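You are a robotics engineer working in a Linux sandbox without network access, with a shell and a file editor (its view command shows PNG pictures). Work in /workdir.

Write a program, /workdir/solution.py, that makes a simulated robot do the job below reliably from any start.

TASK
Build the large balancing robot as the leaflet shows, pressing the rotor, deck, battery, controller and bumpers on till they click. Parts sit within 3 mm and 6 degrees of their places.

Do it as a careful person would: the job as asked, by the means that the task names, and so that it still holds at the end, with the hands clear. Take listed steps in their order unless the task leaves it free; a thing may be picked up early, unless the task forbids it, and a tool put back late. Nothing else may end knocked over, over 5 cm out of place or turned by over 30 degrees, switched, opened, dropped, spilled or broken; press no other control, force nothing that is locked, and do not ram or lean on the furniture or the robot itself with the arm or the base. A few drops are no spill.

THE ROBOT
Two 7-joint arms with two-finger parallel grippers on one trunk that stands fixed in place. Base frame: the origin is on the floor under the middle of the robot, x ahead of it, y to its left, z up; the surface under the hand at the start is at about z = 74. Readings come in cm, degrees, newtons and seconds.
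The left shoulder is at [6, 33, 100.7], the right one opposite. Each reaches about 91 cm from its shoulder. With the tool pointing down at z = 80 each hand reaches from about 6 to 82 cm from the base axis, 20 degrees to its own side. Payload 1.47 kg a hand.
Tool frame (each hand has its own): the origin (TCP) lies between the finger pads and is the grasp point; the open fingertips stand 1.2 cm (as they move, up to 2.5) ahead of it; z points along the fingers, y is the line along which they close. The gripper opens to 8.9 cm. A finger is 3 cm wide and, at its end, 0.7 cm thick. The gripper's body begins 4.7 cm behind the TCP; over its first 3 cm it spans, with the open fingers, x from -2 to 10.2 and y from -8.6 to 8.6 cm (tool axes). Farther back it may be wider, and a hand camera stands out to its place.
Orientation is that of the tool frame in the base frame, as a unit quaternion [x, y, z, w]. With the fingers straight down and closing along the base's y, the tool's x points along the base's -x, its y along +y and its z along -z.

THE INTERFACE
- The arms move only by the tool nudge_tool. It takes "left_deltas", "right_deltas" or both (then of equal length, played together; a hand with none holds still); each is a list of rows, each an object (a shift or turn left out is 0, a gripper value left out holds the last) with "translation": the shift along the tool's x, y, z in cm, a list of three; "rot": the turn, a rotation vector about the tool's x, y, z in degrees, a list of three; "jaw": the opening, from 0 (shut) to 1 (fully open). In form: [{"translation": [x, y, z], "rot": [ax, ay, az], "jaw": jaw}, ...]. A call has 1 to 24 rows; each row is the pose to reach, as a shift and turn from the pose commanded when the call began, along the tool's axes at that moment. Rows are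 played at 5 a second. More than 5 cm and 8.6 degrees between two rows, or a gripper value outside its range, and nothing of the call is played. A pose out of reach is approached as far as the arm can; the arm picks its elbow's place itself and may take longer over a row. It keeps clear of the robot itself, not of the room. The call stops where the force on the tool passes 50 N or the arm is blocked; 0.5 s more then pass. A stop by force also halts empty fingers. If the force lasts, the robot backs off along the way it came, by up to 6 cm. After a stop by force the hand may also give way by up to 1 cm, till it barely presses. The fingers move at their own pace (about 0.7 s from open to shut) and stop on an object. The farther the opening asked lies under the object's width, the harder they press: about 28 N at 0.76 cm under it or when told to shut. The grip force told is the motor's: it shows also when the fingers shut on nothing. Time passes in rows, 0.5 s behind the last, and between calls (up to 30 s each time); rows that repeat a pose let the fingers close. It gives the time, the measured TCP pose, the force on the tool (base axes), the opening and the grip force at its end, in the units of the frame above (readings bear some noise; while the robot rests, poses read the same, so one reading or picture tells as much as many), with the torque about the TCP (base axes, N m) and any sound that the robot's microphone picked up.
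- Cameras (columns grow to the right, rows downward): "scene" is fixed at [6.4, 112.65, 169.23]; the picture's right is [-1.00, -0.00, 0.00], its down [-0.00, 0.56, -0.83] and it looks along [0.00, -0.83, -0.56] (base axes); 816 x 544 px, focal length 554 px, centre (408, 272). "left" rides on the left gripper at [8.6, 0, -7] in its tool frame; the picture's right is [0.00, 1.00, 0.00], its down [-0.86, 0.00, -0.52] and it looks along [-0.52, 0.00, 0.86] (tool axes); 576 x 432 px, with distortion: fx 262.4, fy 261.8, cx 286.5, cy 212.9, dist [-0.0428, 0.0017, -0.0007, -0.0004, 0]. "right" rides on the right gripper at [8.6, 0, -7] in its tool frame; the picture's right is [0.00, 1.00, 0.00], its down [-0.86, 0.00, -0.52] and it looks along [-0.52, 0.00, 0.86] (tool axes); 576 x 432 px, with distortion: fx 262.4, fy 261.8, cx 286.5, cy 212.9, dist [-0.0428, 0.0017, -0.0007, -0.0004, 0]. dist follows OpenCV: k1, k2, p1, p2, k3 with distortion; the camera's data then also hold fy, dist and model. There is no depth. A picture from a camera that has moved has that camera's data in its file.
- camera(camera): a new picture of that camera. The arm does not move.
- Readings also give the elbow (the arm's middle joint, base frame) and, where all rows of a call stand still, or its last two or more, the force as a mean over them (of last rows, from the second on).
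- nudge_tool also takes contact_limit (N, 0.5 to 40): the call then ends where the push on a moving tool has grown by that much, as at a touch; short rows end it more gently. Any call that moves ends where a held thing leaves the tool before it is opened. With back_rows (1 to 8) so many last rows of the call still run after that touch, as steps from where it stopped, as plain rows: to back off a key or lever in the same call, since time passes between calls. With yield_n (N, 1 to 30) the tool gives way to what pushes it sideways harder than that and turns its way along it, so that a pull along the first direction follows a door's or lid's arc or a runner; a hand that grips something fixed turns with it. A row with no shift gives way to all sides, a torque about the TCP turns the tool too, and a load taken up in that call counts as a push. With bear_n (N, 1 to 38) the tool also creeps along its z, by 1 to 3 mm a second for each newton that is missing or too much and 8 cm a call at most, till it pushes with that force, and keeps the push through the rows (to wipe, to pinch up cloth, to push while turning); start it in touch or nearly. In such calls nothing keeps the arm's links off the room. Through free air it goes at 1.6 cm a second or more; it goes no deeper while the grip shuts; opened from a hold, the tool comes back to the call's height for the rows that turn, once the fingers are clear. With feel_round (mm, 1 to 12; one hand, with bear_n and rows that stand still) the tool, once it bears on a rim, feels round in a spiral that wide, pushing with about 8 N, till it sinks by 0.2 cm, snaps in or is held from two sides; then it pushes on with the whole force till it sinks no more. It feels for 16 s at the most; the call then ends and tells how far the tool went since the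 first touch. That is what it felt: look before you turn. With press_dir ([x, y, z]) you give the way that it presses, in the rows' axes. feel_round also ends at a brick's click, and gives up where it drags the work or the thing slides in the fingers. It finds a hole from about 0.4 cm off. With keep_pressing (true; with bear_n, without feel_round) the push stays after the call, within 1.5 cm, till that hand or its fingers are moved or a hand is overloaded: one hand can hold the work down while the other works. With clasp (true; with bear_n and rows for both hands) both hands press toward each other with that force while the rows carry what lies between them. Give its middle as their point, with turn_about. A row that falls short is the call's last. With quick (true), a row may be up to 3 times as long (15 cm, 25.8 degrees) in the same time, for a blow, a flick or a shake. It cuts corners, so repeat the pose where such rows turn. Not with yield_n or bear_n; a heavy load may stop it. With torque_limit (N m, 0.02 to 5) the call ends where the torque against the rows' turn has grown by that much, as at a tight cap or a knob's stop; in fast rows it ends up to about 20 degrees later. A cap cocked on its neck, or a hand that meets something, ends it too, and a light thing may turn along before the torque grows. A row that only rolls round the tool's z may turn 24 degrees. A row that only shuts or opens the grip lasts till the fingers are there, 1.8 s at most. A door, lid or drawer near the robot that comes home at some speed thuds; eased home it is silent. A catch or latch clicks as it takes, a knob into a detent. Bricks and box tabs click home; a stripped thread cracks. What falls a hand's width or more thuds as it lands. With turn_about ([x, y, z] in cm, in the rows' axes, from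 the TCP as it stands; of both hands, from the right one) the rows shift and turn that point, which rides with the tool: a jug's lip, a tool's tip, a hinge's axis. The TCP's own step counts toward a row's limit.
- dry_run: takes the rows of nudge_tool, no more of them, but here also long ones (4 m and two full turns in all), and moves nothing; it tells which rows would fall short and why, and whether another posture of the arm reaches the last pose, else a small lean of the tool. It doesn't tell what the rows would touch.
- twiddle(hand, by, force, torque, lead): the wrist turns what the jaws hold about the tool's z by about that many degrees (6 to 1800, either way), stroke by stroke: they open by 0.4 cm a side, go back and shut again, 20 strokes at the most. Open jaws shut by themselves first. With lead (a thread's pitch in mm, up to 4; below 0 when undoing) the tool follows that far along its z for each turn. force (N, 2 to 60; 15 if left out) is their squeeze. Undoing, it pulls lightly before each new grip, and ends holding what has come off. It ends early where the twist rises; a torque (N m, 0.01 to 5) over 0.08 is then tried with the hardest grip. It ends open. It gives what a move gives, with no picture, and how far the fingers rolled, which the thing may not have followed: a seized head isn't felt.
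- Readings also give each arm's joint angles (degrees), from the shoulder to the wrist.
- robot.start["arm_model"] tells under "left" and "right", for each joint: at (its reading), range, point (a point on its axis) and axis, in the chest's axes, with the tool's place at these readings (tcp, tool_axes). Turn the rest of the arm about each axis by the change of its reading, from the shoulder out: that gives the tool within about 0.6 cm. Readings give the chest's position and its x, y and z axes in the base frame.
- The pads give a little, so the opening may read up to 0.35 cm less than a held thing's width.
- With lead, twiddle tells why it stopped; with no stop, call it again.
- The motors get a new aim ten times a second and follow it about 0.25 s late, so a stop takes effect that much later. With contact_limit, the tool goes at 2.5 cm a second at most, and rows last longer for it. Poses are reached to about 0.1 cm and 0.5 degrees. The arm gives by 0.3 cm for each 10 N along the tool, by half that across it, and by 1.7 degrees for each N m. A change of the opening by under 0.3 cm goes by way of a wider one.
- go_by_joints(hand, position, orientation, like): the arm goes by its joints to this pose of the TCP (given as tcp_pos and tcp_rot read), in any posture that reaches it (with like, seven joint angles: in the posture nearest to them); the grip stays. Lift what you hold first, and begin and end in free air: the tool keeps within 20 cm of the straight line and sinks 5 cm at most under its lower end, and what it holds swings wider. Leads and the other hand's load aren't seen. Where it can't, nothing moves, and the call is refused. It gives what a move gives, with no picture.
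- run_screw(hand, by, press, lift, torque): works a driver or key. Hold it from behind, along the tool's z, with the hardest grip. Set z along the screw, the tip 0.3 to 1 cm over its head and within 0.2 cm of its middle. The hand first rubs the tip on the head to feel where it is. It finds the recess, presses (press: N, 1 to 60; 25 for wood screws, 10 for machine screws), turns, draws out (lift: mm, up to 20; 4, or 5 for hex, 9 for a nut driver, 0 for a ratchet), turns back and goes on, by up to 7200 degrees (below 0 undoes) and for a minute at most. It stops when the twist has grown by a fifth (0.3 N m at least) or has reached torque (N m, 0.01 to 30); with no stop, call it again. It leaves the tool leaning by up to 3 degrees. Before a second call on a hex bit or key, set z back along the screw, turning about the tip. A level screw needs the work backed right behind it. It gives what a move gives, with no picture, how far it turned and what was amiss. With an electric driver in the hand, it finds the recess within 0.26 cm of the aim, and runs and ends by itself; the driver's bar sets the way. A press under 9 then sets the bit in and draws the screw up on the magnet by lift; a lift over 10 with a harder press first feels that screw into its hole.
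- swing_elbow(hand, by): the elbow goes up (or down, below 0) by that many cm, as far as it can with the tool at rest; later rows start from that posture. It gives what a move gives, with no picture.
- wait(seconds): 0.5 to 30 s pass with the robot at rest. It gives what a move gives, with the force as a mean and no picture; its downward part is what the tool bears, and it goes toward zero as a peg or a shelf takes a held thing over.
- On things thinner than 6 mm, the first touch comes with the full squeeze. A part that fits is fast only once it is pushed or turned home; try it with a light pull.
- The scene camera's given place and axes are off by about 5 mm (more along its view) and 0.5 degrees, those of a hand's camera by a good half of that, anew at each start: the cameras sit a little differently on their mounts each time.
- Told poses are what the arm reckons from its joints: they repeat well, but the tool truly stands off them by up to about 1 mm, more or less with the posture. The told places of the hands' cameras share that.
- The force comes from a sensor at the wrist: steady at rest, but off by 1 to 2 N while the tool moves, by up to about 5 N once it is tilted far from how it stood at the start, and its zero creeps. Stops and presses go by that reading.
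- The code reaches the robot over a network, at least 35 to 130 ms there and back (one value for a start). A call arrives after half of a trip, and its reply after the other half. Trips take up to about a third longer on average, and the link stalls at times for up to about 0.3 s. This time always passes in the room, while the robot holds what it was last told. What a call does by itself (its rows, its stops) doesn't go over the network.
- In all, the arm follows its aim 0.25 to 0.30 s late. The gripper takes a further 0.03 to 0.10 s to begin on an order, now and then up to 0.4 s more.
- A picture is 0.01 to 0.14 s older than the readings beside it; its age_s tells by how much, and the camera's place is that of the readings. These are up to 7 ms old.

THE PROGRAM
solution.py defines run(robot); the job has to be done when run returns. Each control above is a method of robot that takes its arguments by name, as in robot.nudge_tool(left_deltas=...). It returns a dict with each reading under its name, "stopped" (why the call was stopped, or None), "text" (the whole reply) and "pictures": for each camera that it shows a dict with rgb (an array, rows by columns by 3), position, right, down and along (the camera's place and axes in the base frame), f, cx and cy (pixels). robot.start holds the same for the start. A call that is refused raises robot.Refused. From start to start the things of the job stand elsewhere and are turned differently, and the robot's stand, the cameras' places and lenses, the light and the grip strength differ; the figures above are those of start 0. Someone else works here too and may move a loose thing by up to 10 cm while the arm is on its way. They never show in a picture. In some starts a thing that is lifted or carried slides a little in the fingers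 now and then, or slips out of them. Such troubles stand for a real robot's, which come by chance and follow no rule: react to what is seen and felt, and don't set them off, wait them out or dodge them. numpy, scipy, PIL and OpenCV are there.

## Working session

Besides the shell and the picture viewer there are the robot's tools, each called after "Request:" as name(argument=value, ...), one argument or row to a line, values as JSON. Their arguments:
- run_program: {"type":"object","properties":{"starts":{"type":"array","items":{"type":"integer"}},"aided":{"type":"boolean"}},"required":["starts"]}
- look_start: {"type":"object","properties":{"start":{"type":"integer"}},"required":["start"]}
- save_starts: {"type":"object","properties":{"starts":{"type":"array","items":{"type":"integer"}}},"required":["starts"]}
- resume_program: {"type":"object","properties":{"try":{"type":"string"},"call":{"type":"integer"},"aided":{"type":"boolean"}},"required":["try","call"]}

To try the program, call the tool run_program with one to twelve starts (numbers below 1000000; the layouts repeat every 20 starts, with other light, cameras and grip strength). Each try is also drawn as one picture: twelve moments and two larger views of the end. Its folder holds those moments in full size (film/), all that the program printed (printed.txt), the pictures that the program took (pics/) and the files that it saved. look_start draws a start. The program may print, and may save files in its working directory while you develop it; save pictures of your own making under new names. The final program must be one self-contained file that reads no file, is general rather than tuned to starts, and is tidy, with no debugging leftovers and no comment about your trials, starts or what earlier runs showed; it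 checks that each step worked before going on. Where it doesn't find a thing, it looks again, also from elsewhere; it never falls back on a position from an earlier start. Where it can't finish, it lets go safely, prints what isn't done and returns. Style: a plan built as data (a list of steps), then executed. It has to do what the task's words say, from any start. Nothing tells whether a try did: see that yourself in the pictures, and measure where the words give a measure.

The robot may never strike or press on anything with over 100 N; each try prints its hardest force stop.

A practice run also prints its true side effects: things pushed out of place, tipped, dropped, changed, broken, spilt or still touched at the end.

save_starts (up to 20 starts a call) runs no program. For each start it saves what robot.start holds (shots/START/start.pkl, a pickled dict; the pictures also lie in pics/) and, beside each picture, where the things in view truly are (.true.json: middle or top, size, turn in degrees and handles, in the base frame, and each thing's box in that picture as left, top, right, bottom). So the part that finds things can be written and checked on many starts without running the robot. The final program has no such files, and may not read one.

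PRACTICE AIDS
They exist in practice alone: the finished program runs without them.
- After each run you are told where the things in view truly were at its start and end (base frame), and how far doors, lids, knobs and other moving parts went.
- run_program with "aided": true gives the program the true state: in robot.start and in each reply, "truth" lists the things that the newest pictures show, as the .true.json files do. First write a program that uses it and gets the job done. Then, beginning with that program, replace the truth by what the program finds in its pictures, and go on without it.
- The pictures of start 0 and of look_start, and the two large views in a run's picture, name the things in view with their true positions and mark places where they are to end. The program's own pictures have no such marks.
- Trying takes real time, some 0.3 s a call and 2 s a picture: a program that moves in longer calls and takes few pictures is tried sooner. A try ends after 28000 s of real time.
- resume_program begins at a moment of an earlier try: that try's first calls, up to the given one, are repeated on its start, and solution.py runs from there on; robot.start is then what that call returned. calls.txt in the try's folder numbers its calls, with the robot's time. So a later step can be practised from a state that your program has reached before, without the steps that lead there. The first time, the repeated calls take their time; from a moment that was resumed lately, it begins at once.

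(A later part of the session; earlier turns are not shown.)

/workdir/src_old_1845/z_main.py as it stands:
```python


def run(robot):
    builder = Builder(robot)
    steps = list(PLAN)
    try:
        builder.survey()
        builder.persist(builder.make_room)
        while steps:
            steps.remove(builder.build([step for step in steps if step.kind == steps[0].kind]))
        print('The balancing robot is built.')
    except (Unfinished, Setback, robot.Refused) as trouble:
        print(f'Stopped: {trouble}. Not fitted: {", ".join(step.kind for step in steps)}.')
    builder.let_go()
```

```bash
cd /workdir; cat src/h_choose.py
```

```text
# ---------------------------------------------------------------- choosing hand and grip

PICK_OPENING, PINCH_OPENING, RELEASE_OPENING = 1.6, 1.0, 0.8
MOST_LEAN, MOST_SEATING_LEAN = 62, 30
MEETING = (44, 0, 108)
RODS = np.c_[CORNERS, np.zeros(4)]
PILLARS = [Thing('shoulder', SHAPES['shoulder'], pose(x, y, TABLE_Z)) for x, y, _ in SHOULDERS.values()]


@dataclass(eq=False)
class Grip:
    arm: Arm
    part: Thing
    tool: np.ndarray     # the tool's pose in the part's frame
    width: float
    opening: float = PICK_OPENING

    def hand(self, where):
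        """The open hand, with the part at `where`."""
        return self.arm.hand(where @ self.tool, self.width + self.opening)

    def depth(self):
        """How far the part reaches in past the fingertips."""
        return tip_reach(self.width) - apply(inv(self.tool), self.part.shape.corners)[:, 2].min()


@dataclass
class Move:
    """A grip, and where its part is to go: onto the assembly, to the other hand or onto the table."""
    grip: Grip
    goal: np.ndarray       # in the floor plate's frame if there is a step, else in the base frame
    step: Step = None
    taker: Grip = None


def grip_in_use(arm):
    return Grip(arm, arm.load, inv(arm.hold), arm.held_width, RELEASE_OPENING)


def grips(arms, part, leans=(0,)):
    """The grips from above, with which a part is seated if they do not lean."""
    x, y, z = HANDLING[part.kind].spot
    found = []
    for arm, (yaw, width), lean in itertools.product(arms, HANDLING[part.kind].widths.items(), leans):
        tips = tool_pose(x, y, z + 1.5 * abs(np.sin(np.radians(lean))), yaw, lean)
        found.append(Grip(arm, part, backed(tips, tip_reach(width)), width))
    return found


def pinches(arms, part):
    """Other grips on a part, as it lies, that keep the fingers above the table."""
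    found = []
    for (point, axis, width), yaw, pitch in itertools.product(PINCHES[part.kind], (0, 180), range(-60, 61, 15)):
        closing = part.pose[:3, :3] @ axis
        tips = tool_pose(0, 0, 0, np.degrees(np.arctan2(-closing[0], closing[1])))
        tips = pose(*apply(part.pose, point)) @ turn_onto(tips[:3, 1], closing) @ tips @ pose(yaw=yaw, pitch=pitch)
        tips = tips @ pose(x=1.1 * tips[2, 0])
        if lean_of(tips) < MOST_LEAN:
            room = (tips[2, 3] - TABLE_Z - np.abs(tips[2, :2]) @ [1.5, width / 2 + 1.1]) / -tips[2, 2]
            for depth in {min(depth, room) for depth in (0.4, 1.2) if room > 0.12}:
                tool = inv(part.pose) @ backed(tips, tip_reach(width) - depth)
                found += [Grip(arm, part, tool, width, PINCH_OPENING) for arm in arms]
    return [grip for grip in found if gap(grip.hand(part.pose), part) > 0.2]


def strip_grips(arms, post):
    """The grips on a seated post that take only its outer strip, and so pass the faces in its slots."""
    outward = np.sign(apply(inv(post.pose), post.base.middle())[:2]) * -1.88
    found = []
    for arm, (yaw, width) in itertools.product(arms, HANDLING[post.kind].widths.items()):
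        tips = tool_pose(*outward * np.abs(pose(yaw=yaw)[:2, 0]), POST_LENGTH - 1.2, yaw)
        found.append(Grip(arm, post, backed(tips, tip_reach(width)), width, PINCH_OPENING))
    return found


def fingertip_holds(arms, part):
    """The ways to set the shut fingers on top of a part."""
    points = np.unique(apply(part.pose, [point for point, _, _ in PINCHES[part.kind]]).round(2), axis=0)
    leans = [pose(pitch=angle) for angle in (0, -20, 20, -40, 40)] + [pose(roll=angle) for angle in (-48, 48)]
    found = []
    for x, y, _ in points:
        top = 200 - min(cast([part], [x, y, 200] + 0.5 * side, -Z[None])[0][0] for side in (X, -X, Y, -Y))
        for yaw, lean in itertools.product(range(0, 360, 30), leans if top > TABLE_Z else ()):
            tips = tool_pose(x, y, top, yaw) @ lean
            lowest_edge = np.sign(tips[2, :2].round(3)) * [1.5, 0.6]
            found += [Grip(arm, part, inv(part.pose) @ tips @ pose(*lowest_edge, -tip_reach(0)), 0, 0) for arm in arms]
    return [grip for grip in found if gap(grip.hand(part.pose), part) > -0.15]


def awkwardness(grip, where, obstacles):
    """How bad it is to work with this grip on its part at `where`; inf if it cannot be done."""
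    arm, tool, part = grip.arm, where @ grip.tool, replace(grip.part, pose=where)
    above = raised(tool, max(2, CLEAR_Z - part.lowest()))
    if lean_of(tool) > MOST_LEAN or not (arm.reaches(tool) and arm.reaches(above, ARM_SPAN + 0.8)):
        return np.inf
    hand = grip.hand(where)
    room = min(gap(hand, other) for other in obstacles + PILLARS)
    if room < 0.15 or hand.lowest() < TABLE_Z - 0.1:
        return np.inf
    eye = apply(tool, CAMERA_MOUNT[:3, 3])
    sight = apply(where, [0, 0, 0.5]) - eye
    hidden = cast(obstacles, eye, unit(sight)[None])[0][0] < np.linalg.norm(sight) - 2
    across = max(0, np.sign(arm.shoulder[1]) * -arm.heading(tool) - 50) / 5
    return (1 / room + hidden + across + (arm.roll(tool) / 150) ** 4 + max(0, arm.stretch(above) - 55) / 5
            + lean_of(tool) / 6)


def hand_clear(grip, where):
    """The part's pose on the table, or as little above it as the hand needs."""
    return raised(where, np.clip(TABLE_Z - grip.hand(where).lowest(), 0, 1.2))


def standing(grip, xy, yaw):
    return hand_clear(grip, pose(*xy, TABLE_Z, yaw))


class Planner(Bench):
    """Works out the next move from how things stand."""

    def pickups(self, choice, also=()):
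        return ranked((awkwardness(grip, grip.part.pose, [*self.without(grip.part), *also]), grip) for grip in choice)

    def held(self):
        """The grip that a hand has already, as a pickup that costs nothing."""
        return [(0, grip_in_use(arm)) for arm in self.arms if arm.load]

    def openness(self, things):
        """For each cell of the grid, how far it is from the table's edge and from these things."""
        free = covered(self.table.corners)
        for thing in things:
            free &= ~covered(thing.outline(), 3.0 * thing.is_tall())
        return cv2.distanceTransform(np.uint8(free), cv2.DIST_L2, 5) * CELL

    def free_spots(self, part, arms, also=()):
        """A few places on the table with room for a part, in reach of these arms and near the assembly."""
        room = self.openness([*self.without(part), *also]) - np.hypot(*part.shape.corners.T[:2]).max()
        merit = np.minimum(room, 4) - np.linalg.norm(GRID - self.floor.pose[:2, 3], axis=-1) / 20
        usable = np.all([room > 0.5, *(np.abs(arm.distance(GRID) - 45) < 17 for arm in arms)], 0)
        spots = []
        while usable.any() and len(spots) < 6:
            spots.append(GRID[usable][merit[usable].argmax()])
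            usable &= np.linalg.norm(GRID - spots[-1], axis=-1) > 4
        return spots

    def to_seat(self, grip, steps, known):
        """The moves that seat a part with this grip; `known` keeps the costs already worked out."""
        grip = replace(grip, opening=RELEASE_OPENING)
        for step, yaw in itertools.product(steps, range(0, 360, HANDLING[grip.part.kind].turns)):
            seat = step.seat @ pose(yaw=yaw)
            key = grip.arm, grip.width, *(seat @ grip.tool).round(2).flat
            if key not in known:
                known[key] = awkwardness(grip, self.floor.pose @ seat, self.without(grip.part))
            if lean_of(seat @ grip.tool) < MOST_SEATING_LEAN:
                yield known[key], Move(grip, seat, step)

    def to_table(self, grip, seatings, spots):
        """The moves to a spot from which the part can be taken with one of the grips that seat it."""
        others = self.without(grip.part)
        for xy in [] if HANDLING[grip.part.kind].edge_on else spots:
            options = []
            for where in (standing(grip, xy, yaw) for yaw in range(0, 360, 30)):
                if (cost := awkwardness(grip, where, others)) < np.inf:
                    onward = [more + awkwardness(taker, where, others) for more, taker in seatings]
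                    options.append((cost + min(onward), Move(grip, where)))
            if ranked(options):
                return options
        return []

    def to_partner(self, grip, seating_cost):
        """The moves by which the other hand takes the part in the air, with a grip from its top."""
        giver, hand = grip.arm, grip.hand(np.eye(4))
        towards = unit(giver.partner.shoulder - giver.shoulder)
        takers = grips([giver.partner], grip.part)
        for tumble, plain, short in itertools.product(tumbles(grip.part.kind), takers, (0, 0.42)):
            taker = replace(plain, tool=tumble @ backed(plain.tool, short))
            if (room := min(gap(hand, one.hand(np.eye(4))) for one in (taker, replace(taker, opening=0)))) < 0.25:
                continue
            onward = min(seating_cost(plain), 15) + 1 / room + (1 - tumble[2, 2]) + 8 * short
            upright = turn_onto(grip.tool[:3, 2] - taker.tool[:3, 2], towards)
            for turn in range(0, 360, 15):
                where = pose(pitch=turn) @ upright
                where = pose(*(MEETING - apply(where, grip.part.shape.middle))) @ where
                poses = [(one.arm, backed(where @ one.tool, back)) for one in (grip, taker) for back in (0, 18)]
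                if all(arm.reaches(T) and lean_of(T) < 95 for arm, T in poses):
                    yield onward + sum((arm.roll(T) / 150) ** 4 + lean_of(T) / 90 for arm, T in poses), Move(
                        grip, where, taker=taker)

    def to_clearing(self, grip, spots, most_tilt):
        """The moves that leave a part in the open, where it sinks onto a broad side with at most this tilt."""
        part, others, size = grip.part, self.without(grip.part), grip.part.shape.high - grip.part.shape.low
        for lean in range(-60, 61, 15):
            held = replace(part, pose=tool_pose(0, 0, 0, 0, lean) @ inv(grip.tool))
            lying = replace(part, pose=resting(part.shape, held.pose))
            sinks = np.linalg.norm(untwist(inv(held.pose) @ lying.pose)[3:])
            if np.abs(lying.pose[2, :3]) @ size < 1.9 * size.min() and lying.tilt() < most_tilt and sinks < 35:
                centred = pose(*-held.middle()[:2], TABLE_Z - held.lowest()) @ held.pose
                for xy, yaw in itertools.product(spots[:2], range(0, 360, 45)):
                    where = hand_clear(grip, pose(*xy, 0, yaw) @ centred)
                    yield awkwardness(grip, where, others) + (lying.tilt() + 2 * sinks) / 5, Move(grip, where)

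    def to_open(self, part):
        """The best move that draws a hemmed-in part towards open ground; None if there is none."""
        others, outline, goals = self.without(part), part.outline(), []
        openness = np.minimum(self.openness(others), 5)

        def room(shift):
            return openness[tuple(np.round(((outline + shift)[:, :2] - GRID[0, 0]) / CELL).astype(int).T)].mean()

        lie = cv2.minAreaRect(np.float32(outline[:, :2]))[2]
        for yaw in lie + np.arange(0, 360, 22.5):
            for length in range(1, 13):
                shift = length * pose(yaw=yaw)[:3, 0]
                trial = replace(part, pose=pose(*shift + 0.2 * Z) @ part.pose)
                blocked = min(gap(trial, other) for other in others) < -0.15
                if blocked or self.table.distance(outline + shift).max() > -2:
                    break
                if length % 3 == 0 and room(shift) > room(0) + 0.15:
                    goals.append((length / 12 - room(shift), shift))
        holds = self.pickups(fingertip_holds(self.arms, part))
        for (_, shift), (_, grip) in itertools.product(ranked(goals), holds[:40]):
            if all(awkwardness(grip, pose(*share * shift) @ part.pose, others) < np.inf for share in (1, 0.66, 0.33)):
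                return Move(grip, pose(*shift) @ part.pose)
        return None

    def choose_for(self, part, steps):
        """The best move that seats this part, or else brings it nearer to that; None if there is none."""
        known = {}

        def seating_cost(grip):
            return min((cost for cost, _ in self.to_seat(grip, steps, known)), default=np.inf)

        def best(starts, way):
            onward = ((cost, ranked(way(grip))) for cost, grip in starts)
            options = ((cost + moves[0][0], moves[0][1]) for cost, moves in onward if moves)
            return next((move for _, move in ranked(itertools.islice(options, 12))), None)

        held = self.held()
        if move := best(held or self.pickups(grips(self.arms, part)), lambda grip: self.to_seat(grip, steps, known)):
            return move
        seatings = ranked((seating_cost(grip), grip) for grip in grips(self.arms, part))[:4]
        if not seatings:
            return None
        starts = held or self.pickups(grips(self.arms, part, (0, -12, 12, -24, 24)) + pinches(self.arms, part))
        spots = self.free_spots(part, self.arms)
        ways = [(starts[:30], lambda grip: self.to_table(grip, seatings, spots)),
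                (starts, lambda grip: self.to_clearing(grip, spots, part.tilt() - 30)),
                (starts, lambda grip: self.to_clearing(grip, spots, part.tilt() + 30))]
        ways.insert(3 if part.fumbles > 1 else int(part.tilt() < 45),
                    (starts, lambda grip: self.to_partner(grip, seating_cost)))
        return next(filter(None, itertools.starmap(best, ways)), None)

    def choose(self, steps, parts):
        """The next move towards one of these steps: with the part in work, else the easiest to pick up."""
        def order(part):
            return part.origin is None, min([np.inf] + [cost for cost, _ in self.pickups(grips(self.arms, part))])

        for part in [grip.part for _, grip in self.held()] or sorted(parts, key=order):
            if move := self.choose_for(part, steps) or not (self.holder() or part.base) and self.to_open(part):
                return move
        raise Unfinished(f'no hand can bring a {steps[0].kind} to its seat')

    def floor_shift(self):
        """The least shift that brings the rods within reach of the racks' arm, and the loose parts in its way."""
        rack = next(thing for thing in self.scene if thing.kind == 'face rack')
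        arm = min(self.arms, key=lambda arm: arm.distance(rack.pose[:2, 3]))
        reach = WRIST_ASIDE + np.sqrt(ARM_SPAN ** 2 - (CLEAR_Z + POST_LENGTH + WRIST_BEHIND - arm.shoulder[2]) ** 2)
        rods, plate = apply(self.floor.pose, RODS), apply(self.floor.pose, 1.17 * RODS)
        if arm.distance(rods[:, :2]).max() < reach:
            return np.zeros(3), []
        others = [(other, other.outline()) for other in self.without(self.floor) if not other.base]
        options = []
        for shift in np.mgrid[-25:25.0, -25:25.0, :1].reshape(3, -1).T:
            if arm.distance((rods + shift)[:, :2]).max() < reach - 2.5 and self.table.distance(plate + shift).max() < 0:
                there, swept = footprint(plate + shift), footprint(np.r_[plate, plate + shift])
                in_way = [other for other, points in others
                          if there.distance(points).min() < (2.5 if other.kind in HANDLING else 0.7)
                          or (other.is_tall() and swept.distance(points).min() < 0.2)]
                if all(other.kind in HANDLING for other in in_way):
                    options.append((np.linalg.norm(shift) + 6 * len(in_way), shift, in_way))
        if not options:
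            raise Unfinished('the floor plate cannot be brought within reach')
        return ranked(options)[0][1:]

    def make_room(self):
        """The next move towards a floor plate within reach that will hem no part in; None if there is none."""
        shift, in_way = self.floor_shift()
        goal = at_height(pose(*shift) @ self.floor.pose, TABLE_Z)
        built = [Thing(step.kind, SHAPES[step.kind], goal @ step.seat) for step in PLAN]
        hemmed_in = [part for part in self.scene if part.kind == PLAN[-1].kind
                     and not self.pickups(grips(self.arms, part), built)]
        parts = in_way or ([self.floor] if shift.any() else hemmed_in)
        for _, grip in self.held() or self.pickups([grip for part in parts for grip in grips(self.arms, part)]):
            part = grip.part
            places = [standing(grip, xy, yaw_of(part.pose)) for xy in self.free_spots(part, [grip.arm], built)]
            for where in [goal] if part is self.floor else places:
                if awkwardness(grip, where, self.without(part)) < np.inf:
                    return Move(grip, where)
        return None

    def watching_poses(self, arm, hover):
        """Poses from which the other hand's camera sees from the side what this arm holds at `hover`."""
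        watcher, hand, options = arm.partner, arm.hand(raised(hover, -POST_LENGTH)), []
        for yaw, lean in itertools.product(range(0, 360, 10), (20, 32)):
            T = tool_pose(0, 0, 0, yaw, lean)
            T = pose(*(apply(hover, arm.hold[:3, 3]) - apply(T @ CAMERA_MOUNT, [0, 0, 32]))) @ T
            facing = abs(np.sin(np.radians(yaw - yaw_of(hover))))
            if facing > 0.6 and watcher.reaches(T):
                if min(gap(watcher.hand(T, FULL_WIDTH), other) for other in [*self.scene, hand]) > 3.5:
                    options.append((watcher.stretch(T) / 20 - facing + (watcher.roll(T) / 150) ** 4, T))
        return [T for _, T in ranked(options)]
```

```bash
cd /workdir; cat src/i_build.py src/z_main.py
```

```text
# ---------------------------------------------------------------- building

TRIES, MOST_SKEW = 12, 3.0
HOVER, LIFT = 0.5, 3.0
SNUG, LOOSE = (0.04, 0.05, 0.3, 0.1, 0.3, 0.2), (0.4, 0.05, 0.4, 0.05, 4.0, 0.05)
IN_SLOT = (0.005, 0.2, 0.03, 1.0, 0.02, 0.5)
PECKS = [(0, 0), (0, 0), (0.12, 0), (-0.12, 0), (0, 0.1), (0, -0.1), (0.22, 0), (-0.22, 0), (0, 0.2), (0, -0.2)]


def leeway(part, sigma):
    """How far a part may be off; the turn of a round one cannot be seen."""
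    return (*sigma[:5], 0.01) if HANDLING[part.kind].turns == ROUND else sigma


def slides(arm):
    """The holds into which a load may have slid along the fingers."""
    return [pose(z=z) @ arm.gripped for z in np.arange(0.5, grip_in_use(arm).depth(), 0.6)]


def swings(arm):
    """The holds into which a load may have swung between the fingers; of a round one that cannot be seen."""
    pads = (0, 0, tip_reach(arm.held_width) - 1)
    angles = () if HANDLING[arm.load.kind].turns == ROUND else (-32, -20, -9, 0, 9, 20, 32)
    return [about(pads, pose(pitch=angle)) @ arm.gripped for angle in angles]


def slumps(arm):
    """The holds into which a load may have slid, shifted and swung all at once."""
    shifts = itertools.product(np.arange(-3, 3.1, 1.5), np.arange(0, grip_in_use(arm).depth() + 1.5, 1.2))
    return [pose(x, 0, z) @ hold for x, z in shifts for hold in swings(arm)]


class Builder(Planner):
    """Carries out the moves, and checks each."""

    def measure_hold(self, arm, views):
        """Measures how the load lies in the fingers; False if the views do not show it."""
        load, tool = arm.load, views[0].tool
        others = self.without(load)

        def fitted(hold, sigma, reaches):
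            trial = replace(load, pose=tool @ hold)
            share = fit([trial], views, others + [trial], leeway(load, sigma), reaches, tool)
            return share, share * sum(Edges(view, trial, others).found() for view in views), inv(tool) @ trial.pose

        usual = SNUG if len(views) == 1 else LOOSE
        share, merit, hold = fitted(arm.gripped, usual, (4, 2, 2))
        searches = [(slides, usual, 0.95, 1.1), (swings, LOOSE, 0.6, 1.4)]
        if len(views) > 1:
            searches.append((slumps, LOOSE, PLAINLY_SEEN, 1.4))
        for starts, sigma, doubtful, gain in searches:
            for start in starts(arm) if share < doubtful else ():
                other = fitted(start, sigma, (6, 3, 2))
                if other[0] > max(share, WELL_SEEN) and other[1] > gain * merit:
                    share, merit, hold = other
                    arm.gripped = hold
        if share > SEEN:
            arm.hold, load.pose = hold, arm.pose @ hold
        return share > SEEN

    def close_on(self, grip, where):
        """From just short of a part at `where`, moves in and grips it; gives its pose in the tool frame."""
        arm, part, T = grip.arm, grip.part, where @ grip.tool
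        arm.go(backed(T, grip.depth() + 1.5), 1.0, 6)
        if not (arm.go(backed(T, 0.6), 1.0, 5) and arm.go(T, 0.15, 4)) and untwist(inv(arm.pose) @ T)[2] > 0.3:
            arm.go(backed(arm.pose, 2))
            raise Setback(f'the fingers landed on something at the {part.kind}', part)
        arm.grip(0)
        if abs(arm.width - grip.width) > min(0.4, grip.width / 2):
            self.back_off(grip)
            raise Setback(f'the fingers missed the {part.kind}', part)
        kept_by_the_pads = [1, 0, 1, 0, 1, 0]
        return twist(untwist(inv(arm.pose) @ T) * kept_by_the_pads) @ inv(grip.tool)

    def back_off(self, grip):
        grip.arm.load = None
        grip.arm.grip(grip.width + grip.opening)
        grip.arm.go(backed(grip.arm.aim, grip.depth() + 4), 2.0)

    def measure_part(self, part, view):
        """Measures from close by a part that is about to be picked up, and first the rack that it is in."""
        sigma = leeway(part, (1, 1, 0.03, 0.02, 0.02, 5)) if part.tilt() < 0.5 else (0.4, 0.4, 0.1, 2, 2, 4)
        if rack := part.base:
            share, (T,) = best_fit([rack], turned(rack), [view], self.without(rack), ON_TABLE, (8, 4, 2, 2))
            if share < WELL_SEEN:
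                raise Setback(f'the {rack.kind} is not where it was', rack)
            move(self.group(rack), T @ inv(rack.pose))
            sigma = IN_SLOT if HANDLING[part.kind].edge_on else sigma
        trials, others = [replace(part, pose=change @ part.pose) for _, change in turned(part)], self.without(part)
        frame = pose(*part.middle(), yaw_of(part.pose))
        shares = [fit([trial], [view], others + [trial], sigma, (12, 6, 3, 2), frame) for trial in trials]
        if max(shares) < SEEN:
            raise Setback(f'the {part.kind} is not where it was', part)
        part.pose = part.origin = trials[int(np.argmax(shares))].pose

    def approach(self, grip):
        """Brings the hand up to a part, and checks that it lies as was thought."""
        arm, part, before = grip.arm, grip.part, grip.part.pose
        T = backed(part.pose @ grip.tool, grip.depth() + 3)
        self.travel(arm, T)
        arm.grip(grip.width + grip.opening)
        if not arm.go(T, 2.0, 6):
            raise Setback(f'something is in the way of the {part.kind}', part)
        self.measure_part(part, arm.look())
        change = untwist(inv(before) @ part.pose)
        if np.linalg.norm(change[:3]) > 1 or np.linalg.norm(change[3:]) > 10:
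            raise Setback(f'the {part.kind} lies otherwise than was thought')

    def pick(self, grip):
        arm, part = grip.arm, grip.part
        self.approach(grip)
        arm.take(part, self.close_on(grip, part.pose))
        part.base = None
        arm.to_height(arm.pose[2, 3] + LIFT, 0.6, 15)

    def drag(self, grip, where):
        """Sets the shut fingers lightly on a part, draws it along the table and looks where it went."""
        arm, part = grip.arm, grip.part
        shift = pose(*(where - part.pose)[:2, 3])
        self.approach(grip)
        T = part.pose @ grip.tool
        if arm.go(raised(T, 0.6), 1.0, 5) and not arm.to_height(T[2, 3] - 1.0, 0.1, 3):
            arm.press(line(arm.aim, shift @ arm.aim, 0.6)[:24], 5)
            part.pose = shift @ part.pose
        arm.go(backed(arm.pose, 4), 2.0)
        self.find_again(part)

    def set_down(self, arm, where):
        """Puts the load down at a free place, by touch. The floor plate is carried there low."""
        part = arm.load
        if part is self.floor:
            arm.go(raised(where @ inv(arm.hold), LIFT), 1.0, 8)
        else:
            self.travel(arm, where @ inv(arm.hold))
        seen = self.measure_hold(arm, [arm.look()])
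        T = where @ inv(arm.hold)
        arm.hover(raised(T, 1.0))
        arm.to_height(T[2, 3] - 1.5, 0.1, 4)
        self.back_off(replace(grip_in_use(arm), opening=PINCH_OPENING))
        if not seen or part.tilt() > 4 or abs(part.pose[2, 3] - TABLE_Z) > 0.4:
            raise Setback(f'the {part.kind} may not stand upright', part)
        level([part])

    def hand_over(self, giver, where, taker):
        """Holds the load up between the arms, where the other hand takes it."""
        part, arm = giver.load, taker.arm
        self.travel(giver, where @ inv(giver.hold))
        self.measure_hold(giver, [giver.look()])
        arm.grip(taker.width + taker.opening)
        arm.swing(backed(part.pose @ taker.tool, 18))
        arm.go(backed(part.pose @ taker.tool, taker.depth() + 3), 2.0, 6)
        seen = replace(part)
        if fit([seen], [arm.look()], self.without(part) + [seen], (0.2, 0.2, 0.2, 1, 1, 1), (8, 4, 2, 2)) < SEEN:
            seen = part
        try:
            hold = self.close_on(taker, seen.pose)
        except Setback as setback:
            part.fumbles += 1
            arm.go(backed(arm.pose, 12))
            raise Setback(setback, None if giver.load else part) from None
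        given = replace(grip_in_use(giver), opening=PINCH_OPENING)
        arm.take(part, max((hold @ tumble for tumble in tumbles(part.kind)), key=lambda T: -T[2, 2]))
        self.back_off(given)
        giver.go(backed(giver.pose, 8))

    def call_watcher(self, arm, hover):
        """Brings the free hand to where it sees from the side a load that hovers over its seat."""
        watcher = arm.partner
        for T in self.watching_poses(arm, hover)[:4]:
            try:
                watcher.grip(FULL_WIDTH)
                watcher.swing(T)
                return watcher
            except Setback:
                if not arm.load:
                    raise
        return None

    def measure_assembly(self, views):
        assembly = self.group(self.floor)
        level(assembly)
        if fit(assembly, views, self.scene, (0.7, 0.7, 0.1, 0.1, 0.1, 3)) < PLAINLY_SEEN:
            raise Setback('the assembly is not where it was', self.floor)

    def sight(self, arm, watcher):
        """Measures where the assembly stands; gives the views, the watcher's brought into line with the arm's."""
        assembly, views = self.group(self.floor), [arm.look()]
        self.measure_assembly(views)
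        if watcher:
            view, seen = watcher.look(), [replace(thing) for thing in assembly]
            fit(seen, [view], self.without(*assembly) + seen, (0.2, 0.2, 0.2, 0.15, 0.15, 0.15), (4, 2, 2))
            view.pose = self.floor.pose @ inv(seen[0].pose) @ view.pose
            views.append(view)
        return views

    def slide_home(self, arm, home, entry):
        """Lowers a part that lies loosely in its seat; True if it went in and came to rest."""
        if not arm.to_height(home + entry - 0.7, 0.1, 4):
            return False
        arm.ease(min(home + 0.6, arm.pose[2, 3]), 0.5, 6)
        return not arm.to_height(home - 0.6, 0.1, 4) and arm.pose[2, 3] < home + 0.3 * entry

    def press_home(self, arm, home, entry):
        """Presses a part on, harder each time; True if it clicked."""
        clicks = arm.clicks
        arm.to_height(home - 0.5, 0.1, 4)
        if arm.clicks == clicks and arm.pose[2, 3] > home + entry - 0.3:
            arm.press([arm.aim] * 3, 8, feel_round=3)
        if arm.clicks == clicks and arm.pose[2, 3] > home + entry - 0.15:
            return False
        for force in (12, 18, 26, 36):
            arm.to_height(arm.pose[2, 3] - 2.0, 0.1, force)
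            if arm.clicks > clicks:
                return True
        return False

    def insert(self, arm, seat):
        """Takes the load to its seat; where it does not go in, measures anew and tries beside."""
        part, handling = arm.load, HANDLING[arm.load.kind]
        lift = handling.entry + HOVER
        hover = raised(self.floor.pose @ seat @ inv(arm.hold), lift)
        self.travel(arm, hover)
        watcher = self.call_watcher(arm, hover) if handling.edge_on else None
        push = self.press_home if handling.clicks else self.slide_home
        for peck in [None, *PECKS]:
            views = self.sight(arm, watcher)
            self.measure_hold(arm, views)
            T = self.floor.pose @ seat @ pose(*peck or ()) @ inv(views[0].tool @ arm.hold) @ arm.pose
            if np.linalg.norm(untwist(inv(hover) @ T)[3:]) > 8:
                raise Setback(f'the {part.kind} has turned in the fingers')
            if not arm.hover(raised(T, lift)):
                arm.ease(arm.pose[2, 3] + LIFT, 0.5, 6)
            elif not peck:
                continue
            else:
                arm.settle(raised(T, lift), apply(arm.hold, (0, 0, handling.entry / 3)))
                if push(arm, T[2, 3], handling.entry):
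                    return self.release(arm, seat, watcher)
                if not arm.ease(T[2, 3] + lift, 0.5, 6):
                    self.back_off(grip_in_use(arm))
                    raise Setback(f'the {part.kind} is stuck', part)
            if part.is_tall() and not watcher:
                watcher = self.call_watcher(arm, hover)
        raise Setback(f'the {part.kind} does not go into its seat', self.floor)

    def is_seated(self, part, seat):
        turns = itertools.product(range(0, 360, HANDLING[part.kind].turns), tumbles(part.kind))
        offs = (untwist(inv(self.floor.pose @ seat @ pose(yaw=yaw) @ tumble) @ part.pose) for yaw, tumble in turns)
        return any(np.linalg.norm(off[:3]) < 0.3 and np.linalg.norm(off[3:]) < 5 for off in offs)

    def release(self, arm, seat, watcher):
        """Lets the load go in its seat; if it is of those that do not click, looks whether it sits there."""
        part = arm.load
        self.back_off(grip_in_use(arm))
        part.base, part.pose = self.floor, self.floor.pose @ seat
        if not HANDLING[part.kind].clicks:
            views = self.sight(arm, watcher)
            trial = replace(part)
            share = fit([trial], views, self.without(part) + [trial], (0.1, 0.1, 0.3, 0.5, 0.5, 1), (6, 3, 2))
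            if share < SEEN or not self.is_seated(trial, seat):
                part.base = None
                raise Setback(f'the {part.kind} does not seem to sit in its seat', part)
        level(self.group(self.floor))

    def skew(self, post, views):
        """How far a seated post is turned on its rod."""
        seen, sigma = replace(post), (0.1, 0.1, 0.1, 0.3, 0.3, 10)
        fit([seen], views, self.without(post) + [seen], sigma, (3, 2, 2), pose(*post.middle()))
        return abs(untwist(inv(post.pose) @ seen.pose)[5])

    def stroke(self, grip):
        """Pinches a seated post lightly and slides the pads down it, which turns it square to them."""
        arm, post = grip.arm, grip.part
        self.travel(arm, backed(post.pose @ grip.tool, 4))
        arm.grip(grip.width + grip.opening)
        arm.hover(backed(post.pose @ grip.tool, 4))
        self.sight(arm, None)
        above = backed(post.pose @ grip.tool, 2)
        arm.hover(above)
        arm.settle(above, (0, 0, 0))
        if arm.go(backed(arm.aim, -2), 0.3, 4):
            arm.grip(grip.width - 0.22)
            arm.go(backed(arm.aim, -1.2), 0.2, 15)
        self.back_off(grip)

    def square_posts(self):
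        """Strokes the posts that the faces have turned on their rods; True if it saw none such."""
        views = self.look_at(self.floor.pose[:2, 3], 99)
        self.measure_assembly(views)
        skewed = [part for part in self.scene if part.kind == 'post' and self.skew(part, views) > MOST_SKEW]
        level(self.group(self.floor))
        for post in skewed:
            for _, grip in self.pickups(strip_grips(self.arms, post))[:1]:
                self.stroke(grip)
        return not skewed

    def carry_out(self, move):
        arm = move.grip.arm
        if not move.grip.width:
            return self.drag(move.grip, move.goal)
        if not arm.load:
            self.pick(move.grip)
        if move.taker:
            self.hand_over(arm, move.goal, move.taker)
        elif move.step:
            self.insert(arm, move.goal)
        else:
            self.set_down(arm, move.goal)

    def persist(self, attempt, tries=TRIES):
        """Repeats an attempt till it finds its aim met, and looks anew after each setback; False if it never does."""
        missing = []
        for _ in range(tries):
            try:
                while missing:
                    self.find_again(missing[-1])
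                    missing.pop()
                if attempt():
                    return True
            except Setback as setback:
                print(f'Setback: {setback}.')
                missing += [setback.thing] if setback.thing else []
        return False

    def prepare(self):
        """Makes one move towards a table with room to build; True if none is needed."""
        if move := self.make_room():
            self.carry_out(move)
        return not move

    def build(self, steps):
        """Does one of these steps, which are of one kind, and gives it back."""
        parts = [thing for thing in self.scene if thing.kind == steps[0].kind and thing.base is not self.floor]

        def done():
            by_sight = not (self.holder() or HANDLING[steps[0].kind].clicks)
            return [(part, step) for part, step in itertools.product(parts, steps)
                    if (by_sight or part.base is self.floor) and self.is_seated(part, step.seat)]

        def advance():
            if not done():
                self.carry_out(self.choose(steps, parts))
            return done()

        if steps[0].covers_posts and not self.persist(self.square_posts, 5):
            print('A post may not stand square on its rod.')
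        if not self.persist(advance):
            raise Unfinished(f'a {steps[0].kind} could not be fitted in many tries')
        part, step = done()[0]
        part.base, part.pose = self.floor, self.floor.pose @ step.seat
        return step

    def let_go(self):
        """Puts down whatever a hand still holds, and takes both hands out of the way."""
        if arm := self.holder():
            grip, part = grip_in_use(arm), arm.load
            places = [part.origin] + [standing(grip, xy, yaw_of(part.pose)) for xy in self.free_spots(part, [arm])]
            with contextlib.suppress(Setback):
                self.set_down(arm, min(places, key=lambda where: awkwardness(grip, where, self.without(part))))
        for arm in self.arms:
            with contextlib.suppress(Setback):
                self.park(arm)


def run(robot):
    builder = Builder(robot)
    steps = list(PLAN)
    try:
        builder.survey()
        if not builder.persist(builder.prepare):
            raise Unfinished('no room could be made to build in')
        while steps:
            steps.remove(builder.build([step for step in steps if step.kind == steps[0].kind]))
        print('The balancing robot is built.')
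    except (Unfinished, Setback, robot.Refused) as trouble:
        print(f'Stopped: {trouble}. Not fitted: {", ".join(step.kind for step in steps)}.')
    builder.let_go()
```

```bash
cd /workdir; cat src/f_plan.py src/e_arm.py
```

```text
# ---------------------------------------------------------------- the plan

@dataclass(frozen=True)
class Handling:
    """How a kind of part is gripped, in its own frame, and how it goes onto the assembly."""
    spot: tuple            # x and y of the grip, and the height of the fingertips
    widths: dict           # its width between the fingers, by the tool's yaw
    turns: int = 360       # the yaw after which it is the same again
    tumbles: int = 360     # the same for a turn about its y
    entry: float = 0.0     # how far above its seat it first meets the assembly
    clicks: bool = False
    edge_on: bool = False  # the camera of the hand that holds it sees only its edge


ROUND = 30


def all_round(width):
    return dict.fromkeys(range(0, 360, ROUND), width)


HANDLING = {
    'floor': Handling((0, 0, FLOOR_TOP + 0.1), {90: 3.58, 270: 3.58}),
    'rotor': Handling((0, 0, 0.55), all_round(2.0), ROUND, entry=1.35, clicks=True),
    'deck': Handling((0, 1.6, 0.5), {90: 3.95, 270: 3.95}, entry=1.2, clicks=True),
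    'battery': Handling((0, 0, 3.6), {0: 2.0, 90: 3.4, 180: 2.0, 270: 3.4}, 180, entry=1.1, clicks=True),
    'controller': Handling((0, 0, 0.3), {90: 4.2, 270: 4.2}, entry=0.65, clicks=True),
    'post': Handling((0, 0, 7.8), dict.fromkeys((0, 90, 180, 270), 1.6), 90, 180, entry=13.45),
    'drive face': Handling((0, 0, 10.1), {0: 0.3, 180: 0.3}, 360, 90, entry=12.1, edge_on=True),
    'plain face': Handling((0, 0, 8.5), {0: 0.3, 180: 0.3}, 180, 90, entry=12.1, edge_on=True),
    'top': Handling((0, 0, 0.42), all_round(2.5), 90, entry=1.35),
    'bumper': Handling((0, 0, 0.15), all_round(2.19), ROUND, entry=1.05, clicks=True),
}

# Where else a part that has fallen over can be pinched: a point, the axis of closing and the width.
X, Y, Z = np.eye(3)
DIAMETERS = [pose(yaw=yaw)[:3, 0] for yaw in range(0, 180, ROUND)]
FACE_PINCHES = [(apply(about((0, 0, POST_LENGTH / 2), pose(pitch=turn)), point), axis, width)
                for turn in (0, 90, 180, 270)
                for point, axis, width in (((0, 0, 0.6), X if turn % 180 else Z, 1.2), ((0, 0, 0.6), Y, 0.3),
                                           ((5.2, 0, 0.9), Y, 0.3))]
PINCHES = {
    'rotor': [*(((0, 0, 0.22), axis, 7.57) for axis in DIAMETERS),
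              *(((0, 0, 0.22) + side * axis, Z, 0.45) for axis in DIAMETERS for side in (-3.1, 3.1))],
    'deck': [*(((0, y, 0.2), X, 5.62) for y in (-3.5, 0, 3.5)), ((0, 1.95, 1.0), Y, 2.55), ((0, -1.97, 0.9), Y, 2.39),
             *(((x, y, 0.2), Z, 0.4) for x in (-2.0, 2.0) for y in (-4.1, 4.1))],
    'battery': [*(((0, 0, z), axis, width) for z in (0.7, 3.15, 5.6) for axis, width in ((X, 3.4), (Y, 2.0))),
                ((0, 0, 3.15), Z, 6.3)],
    'controller': [((0, 0, 0.93), X, 4.2), ((0, 0, 0.93), Y, 2.6)],
    'post': [((0, 0, z), axis, 1.6) for z in (0.8, 2.5, 4.5, 7.6, 9.6, 11.3) for axis in (X, Y)],
    'drive face': FACE_PINCHES + [((0, -1.27, POST_LENGTH / 2), axis, 7.55) for axis in (X, Z)],
    'plain face': FACE_PINCHES,
    'top': [(side * axis + 0.15 * Z, axis, 1.62) for side in (-6.49, 6.49) for axis in (X, Y)],
    'bumper': [((0, 0, z), axis, 2.19) for z in (-0.1, 0.5) for axis in DIAMETERS],
}


@dataclass(eq=False)
class Step:
    """A part and its seat in the frame of the floor plate, whose front is towards -y."""
    kind: str
    seat: np.ndarray
    covers_posts: bool = False


# Steps of the same kind may be done in any order.
DECK_Z, TOP_Z = 4.8, FLOOR_TOP + POST_LENGTH
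PLAN = [
    Step('rotor', pose(0, 0, 2.68)),
    Step('deck', pose(0, 0.04, DECK_Z)),
    Step('battery', pose(0, 2.0, DECK_Z + 0.5)),
    Step('controller', pose(0, -1.94, DECK_Z + 0.58)),
    *(Step('post', pose(x, y, FLOOR_TOP)) for x, y in CORNERS),
    Step('drive face', pose(0, ROD_AT, FLOOR_TOP)),
    Step('drive face', pose(ROD_AT, 0, FLOOR_TOP, -90)),
    Step('plain face', pose(0, -ROD_AT, FLOOR_TOP)),
    Step('plain face', pose(-ROD_AT, 0, FLOOR_TOP, 90)),
    Step('top', pose(0, 0, TOP_Z), covers_posts=True),
    *(Step('bumper', pose(x, y, TOP_Z + 0.3)) for x, y in CORNERS),
]


def tumbles(kind):
    """The turns end over end, in its own frame, after which a part is the same again."""
    return [about((0, 0, SHAPES[kind].middle[2]), pose(pitch=angle)) for angle in range(0, 360, HANDLING[kind].tumbles)]


# ---------------------------------------------------------------- the arms

SHOULDERS = {'left': np.array([6.0, 33.0, 100.7]), 'right': np.array([6.0, -33.0, 100.7])}
WRIST_BEHIND, WRIST_ASIDE, ARM_SPAN = 24.7, 7.6, 63.3
ROLL_RANGE = 155.0
FULL_WIDTH = 8.88
DOWN = pose(pitch=180)
FINEST_STEP = np.array([0.1, 0.1, 0.1, 0.5, 0.5, 0.5])
HAND_ENDS = np.array([[x, y, 2.5] for x in (-1.5, 1.5) for y in (-5, 5)] + [[11.2, 0, -6.1]])


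class Setback(Exception):
    """A move did not work out; `thing` has to be found anew before the next try."""

    def __init__(self, reason, thing=None):
        super().__init__(reason)
        self.thing = thing


def tool_pose(x, y, z, yaw, lean=0.0):
    """Fingers down. At yaw 0 the camera is on the robot's side; `lean` lifts the fingers from it."""
    return pose(x, y, z, yaw) @ pose(pitch=-lean) @ DOWN


def lean_of(T):
    return float(np.degrees(np.arccos(np.clip(-T[2, 2], -1, 1))))


def at_height(T, z):
    return raised(T, z - T[2, 3])


def backed(T, distance):
    return T @ pose(z=-distance)


def line(start, end, step):
    """A straight path in rows of at most `step` cm and 8 degrees, with a half step at each end."""
    change = untwist(inv(start) @ end)
    count = max(np.linalg.norm(change[:3]) / step, np.linalg.norm(change[3:]) / 8.0)
    steps = np.r_[0.5, np.ones(int(np.ceil(count)) - 1), 0.5] if count > 0.5 else np.ones(1)
    return [start @ twist(change * share) for share in np.cumsum(steps) / steps.sum()]


class Arm:
    """One arm with its gripper and camera.

    `pose` is where the tool reads, `aim` where it was last sent; they differ by the arm's finest step.
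    While it has a `load`, `gripped` is the load's pose in the tool frame as it was gripped or last
    came to rest in the fingers, and `hold` is that pose as last measured.
    """

    def __init__(self, robot, name):
        self.robot, self.name, self.partner = robot, name, None
        self.shoulder = SHOULDERS[name]
        self.mount, self.table = np.eye(4), None
        self.clicks, self.stopped, self.refused = 0, None, []
        self.load = self.gripped = self.hold = self.held_width = self.aim = None
        self.read(robot.start)

    def read(self, reply):
        self.pose = np.eye(4)
        self.pose[:3, :3] = Rotation.from_quat(reply[self.name + '_tcp_rot']).as_matrix()
        self.pose[:3, 3] = reply[self.name + '_tcp_pos']
        self.width = reply[self.name + '_width']
        if self.aim is None or np.any(np.abs(untwist(inv(self.aim) @ self.pose)) > 1.5 * FINEST_STEP):
            self.aim = self.pose
        if self.load:
            self.load.pose = self.pose @ self.hold

    def note(self, reply, aim):
        """Takes in the reply to a move of this arm, and checks that neither hand has lost its load."""
        self.stopped = reply['stopped']
        self.aim = None if self.stopped else aim
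        self.clicks += bool(re.search('heard:.*(snap|click)', reply['text']))
        self.read(reply)
        self.partner.read(reply)
        for arm in self, self.partner:
            if arm.load and arm.width < arm.held_width / 2:
                load, arm.load = arm.load, None
                raise Setback(f'the {load.kind} left the fingers', load)

    def look(self):
        picture = self.robot.camera(camera=self.name)['pictures'][self.name]
        view = View(picture, self.pose[:3, 3], self.mount, hand_mask(round(self.width, 1)))
        view.others, view.table = [self.partner.hand()], self.table
        return view

    def hand(self, T=None, width=None):
        """The hand as a thing in the way, where it is or at T."""
        return Thing('hand', hand_body(round(self.width if width is None else width, 1)),
                     self.pose if T is None else T)

    def ends(self, T):
        """Where the outermost points of the hand and its load are from the TCP, with the tool at T."""
        points = np.r_[HAND_ENDS, apply(self.hold, self.load.shape.corners)] if self.load else HAND_ENDS
        return points @ T[:3, :3].T

    def plumb(self, T):
        """T with the fingers turned straight down, and raised so that nothing hangs lower for it."""
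        down = about(T[:3, 3], turn_onto(T[:3, 2], DOWN[:3, 2])) @ T
        return raised(down, max(0, self.ends(T)[:, 2].min() - self.ends(down)[:, 2].min()))

    def distance(self, xy):
        return np.linalg.norm(xy - self.shoulder[:2], axis=-1)

    def bearing(self, point):
        dx, dy = point[:2] - self.shoulder[:2]
        return float(np.degrees(np.arctan2(dy, dx)))

    def heading(self, T):
        """The bearing of the wrist with the tool at T."""
        return self.bearing(backed(T, WRIST_BEHIND)[:3, 3])

    def roll(self, T):
        """The last joint's turn from the middle of its range, with the elbow upright."""
        x, y, _ = pose(yaw=self.heading(T), pitch=20)[:3, 0] @ T[:3, :3]
        return float(np.degrees(np.arctan2(y, x)))

    def rolled(self, x, y, z, roll):
        return tool_pose(x, y, z, self.bearing(np.array([x, y])) + roll + 180)

    def stretch(self, T):
        """Distance from the shoulder to the wrist with the tool at T."""
        towards = T[:3, 3] - WRIST_BEHIND * T[:3, 2] - self.shoulder
        along = towards @ T[:3, 2]
        return float(np.hypot(along, np.linalg.norm(towards - along * T[:3, 2]) - WRIST_ASIDE))

    def reaches(self, T, span=ARM_SPAN):
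        refused = any(np.linalg.norm(T[:2, 3] - other[:2, 3]) < 3 and np.abs(T[:3, :3] - other[:3, :3]).max() < 0.4
                      for other in self.refused)
        return 13 < self.stretch(T) <= span and abs(self.roll(T)) <= ROLL_RANGE and not refused

    def way(self, T):
        """Points of the arc round the shoulder along which the joints take the tool to T."""
        angles = np.radians(np.linspace(self.bearing(self.pose[:2, 3]), self.bearing(T[:2, 3]), 30))
        radii = np.linspace(self.distance(self.pose[:2, 3]), self.distance(T[:2, 3]), 30)
        return self.shoulder[:2] + radii[:, None] * np.c_[np.cos(angles), np.sin(angles)]

    def play(self, poses, width=None, **options):
        """One call that takes the tool through these poses."""
        rows = []
        for T in poses:
            step = untwist(inv(self.aim) @ T)
            rows.append({'translation': step[:3].tolist(), 'rot': step[3:].tolist()})
            if width is not None:
                rows[-1]['jaw'] = float(np.clip(width / FULL_WIDTH, 0, 1))
        self.note(self.robot.nudge_tool(**{self.name + '_deltas': rows}, **options), poses[-1])

    def go(self, T, step=4.0, limit=None):
        """Goes straight to T; False if the tool was stopped, or met a force of `limit`."""
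        options = {} if limit is None else {'contact_limit': limit}
        for _ in range(10):
            rows = line(self.aim, T, step)
            self.play(rows[:24], **options)
            if self.stopped or len(rows) <= 24:
                break
        return not self.stopped

    def to_height(self, z, step, limit):
        return self.go(at_height(self.aim, z), step, limit)

    def ease(self, z, step, limit):
        """Goes up or down to z, and gives way to the side where the load binds."""
        for _ in range(2):
            if self.to_height(z, step, limit):
                return True
            self.play([self.aim] * 4, yield_n=1.5)
            self.aim = self.pose
        return self.to_height(z, step, limit)

    def press(self, poses, force, **options):
        """Goes through these poses while bearing straight down with this force."""
        self.play(poses, bear_n=force, press_dir=(-self.pose[2, :3]).tolist(), **options)
        self.aim = self.pose

    def grip(self, width):
        self.play([self.aim] * 3, width)

    def take(self, thing, hold):
        self.load, self.held_width = thing, self.width
        self.hold = self.gripped = hold

    def is_at(self, T):
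        off = untwist(inv(T) @ self.pose)
        return np.linalg.norm(off[:3]) < 1 and np.linalg.norm(off[3:]) < 5

    def by_joints(self, T):
        """Goes to T by the joints, with the elbow upright; False if they find no way."""
        side = -float(np.sign(self.shoulder[1]))
        with contextlib.suppress(self.robot.Refused):
            for _ in range(2):
                self.note(self.robot.go_by_joints(
                    hand=self.name, position=T[:3, 3].tolist(),
                    orientation=Rotation.from_matrix(T[:3, :3]).as_quat().tolist(),
                    like=[side * self.heading(T), 0, 0, 110, 0, 70, -side * self.roll(T)]), T)
                if self.is_at(T):
                    return True
        return False

    def swing(self, T):
        """Goes to T through free air; if need be with the fingers down on the way."""
        if not self.by_joints(T) and self.go(self.plumb(self.aim)) and self.by_joints(self.plumb(T)):
            self.go(T)
        if not self.is_at(T):
            self.refused.append(T)
            raise Setback(f'the {self.name} arm did not get where it was sent')

    def hover(self, T):
        """Goes to a pose close by, across at the greater height; False if the tool met something."""
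        top = max(T[2, 3], self.aim[2, 3])
        for stage in at_height(self.aim, top), at_height(T, top), T:
            if np.any(np.abs(untwist(inv(self.aim) @ stage)) > 1.5 * FINEST_STEP) and not self.go(stage, 1.0, 6):
                return False
        return True

    def settle(self, T, tip):
        """Brings a point of the tool frame as near to its place at T as the arm's steps allow."""
        for _ in range(6):
            point = apply(self.pose, tip)
            off = np.r_[apply(T, tip) - point, untwist(T @ inv(self.pose))[3:]]
            off *= np.abs(off) > FINEST_STEP * (0.55, 0.55, 2, 0.65, 0.65, 0.65)
            if not off.any():
                break
            self.play([about(point, twist(0.7 * off)) @ self.aim])
```

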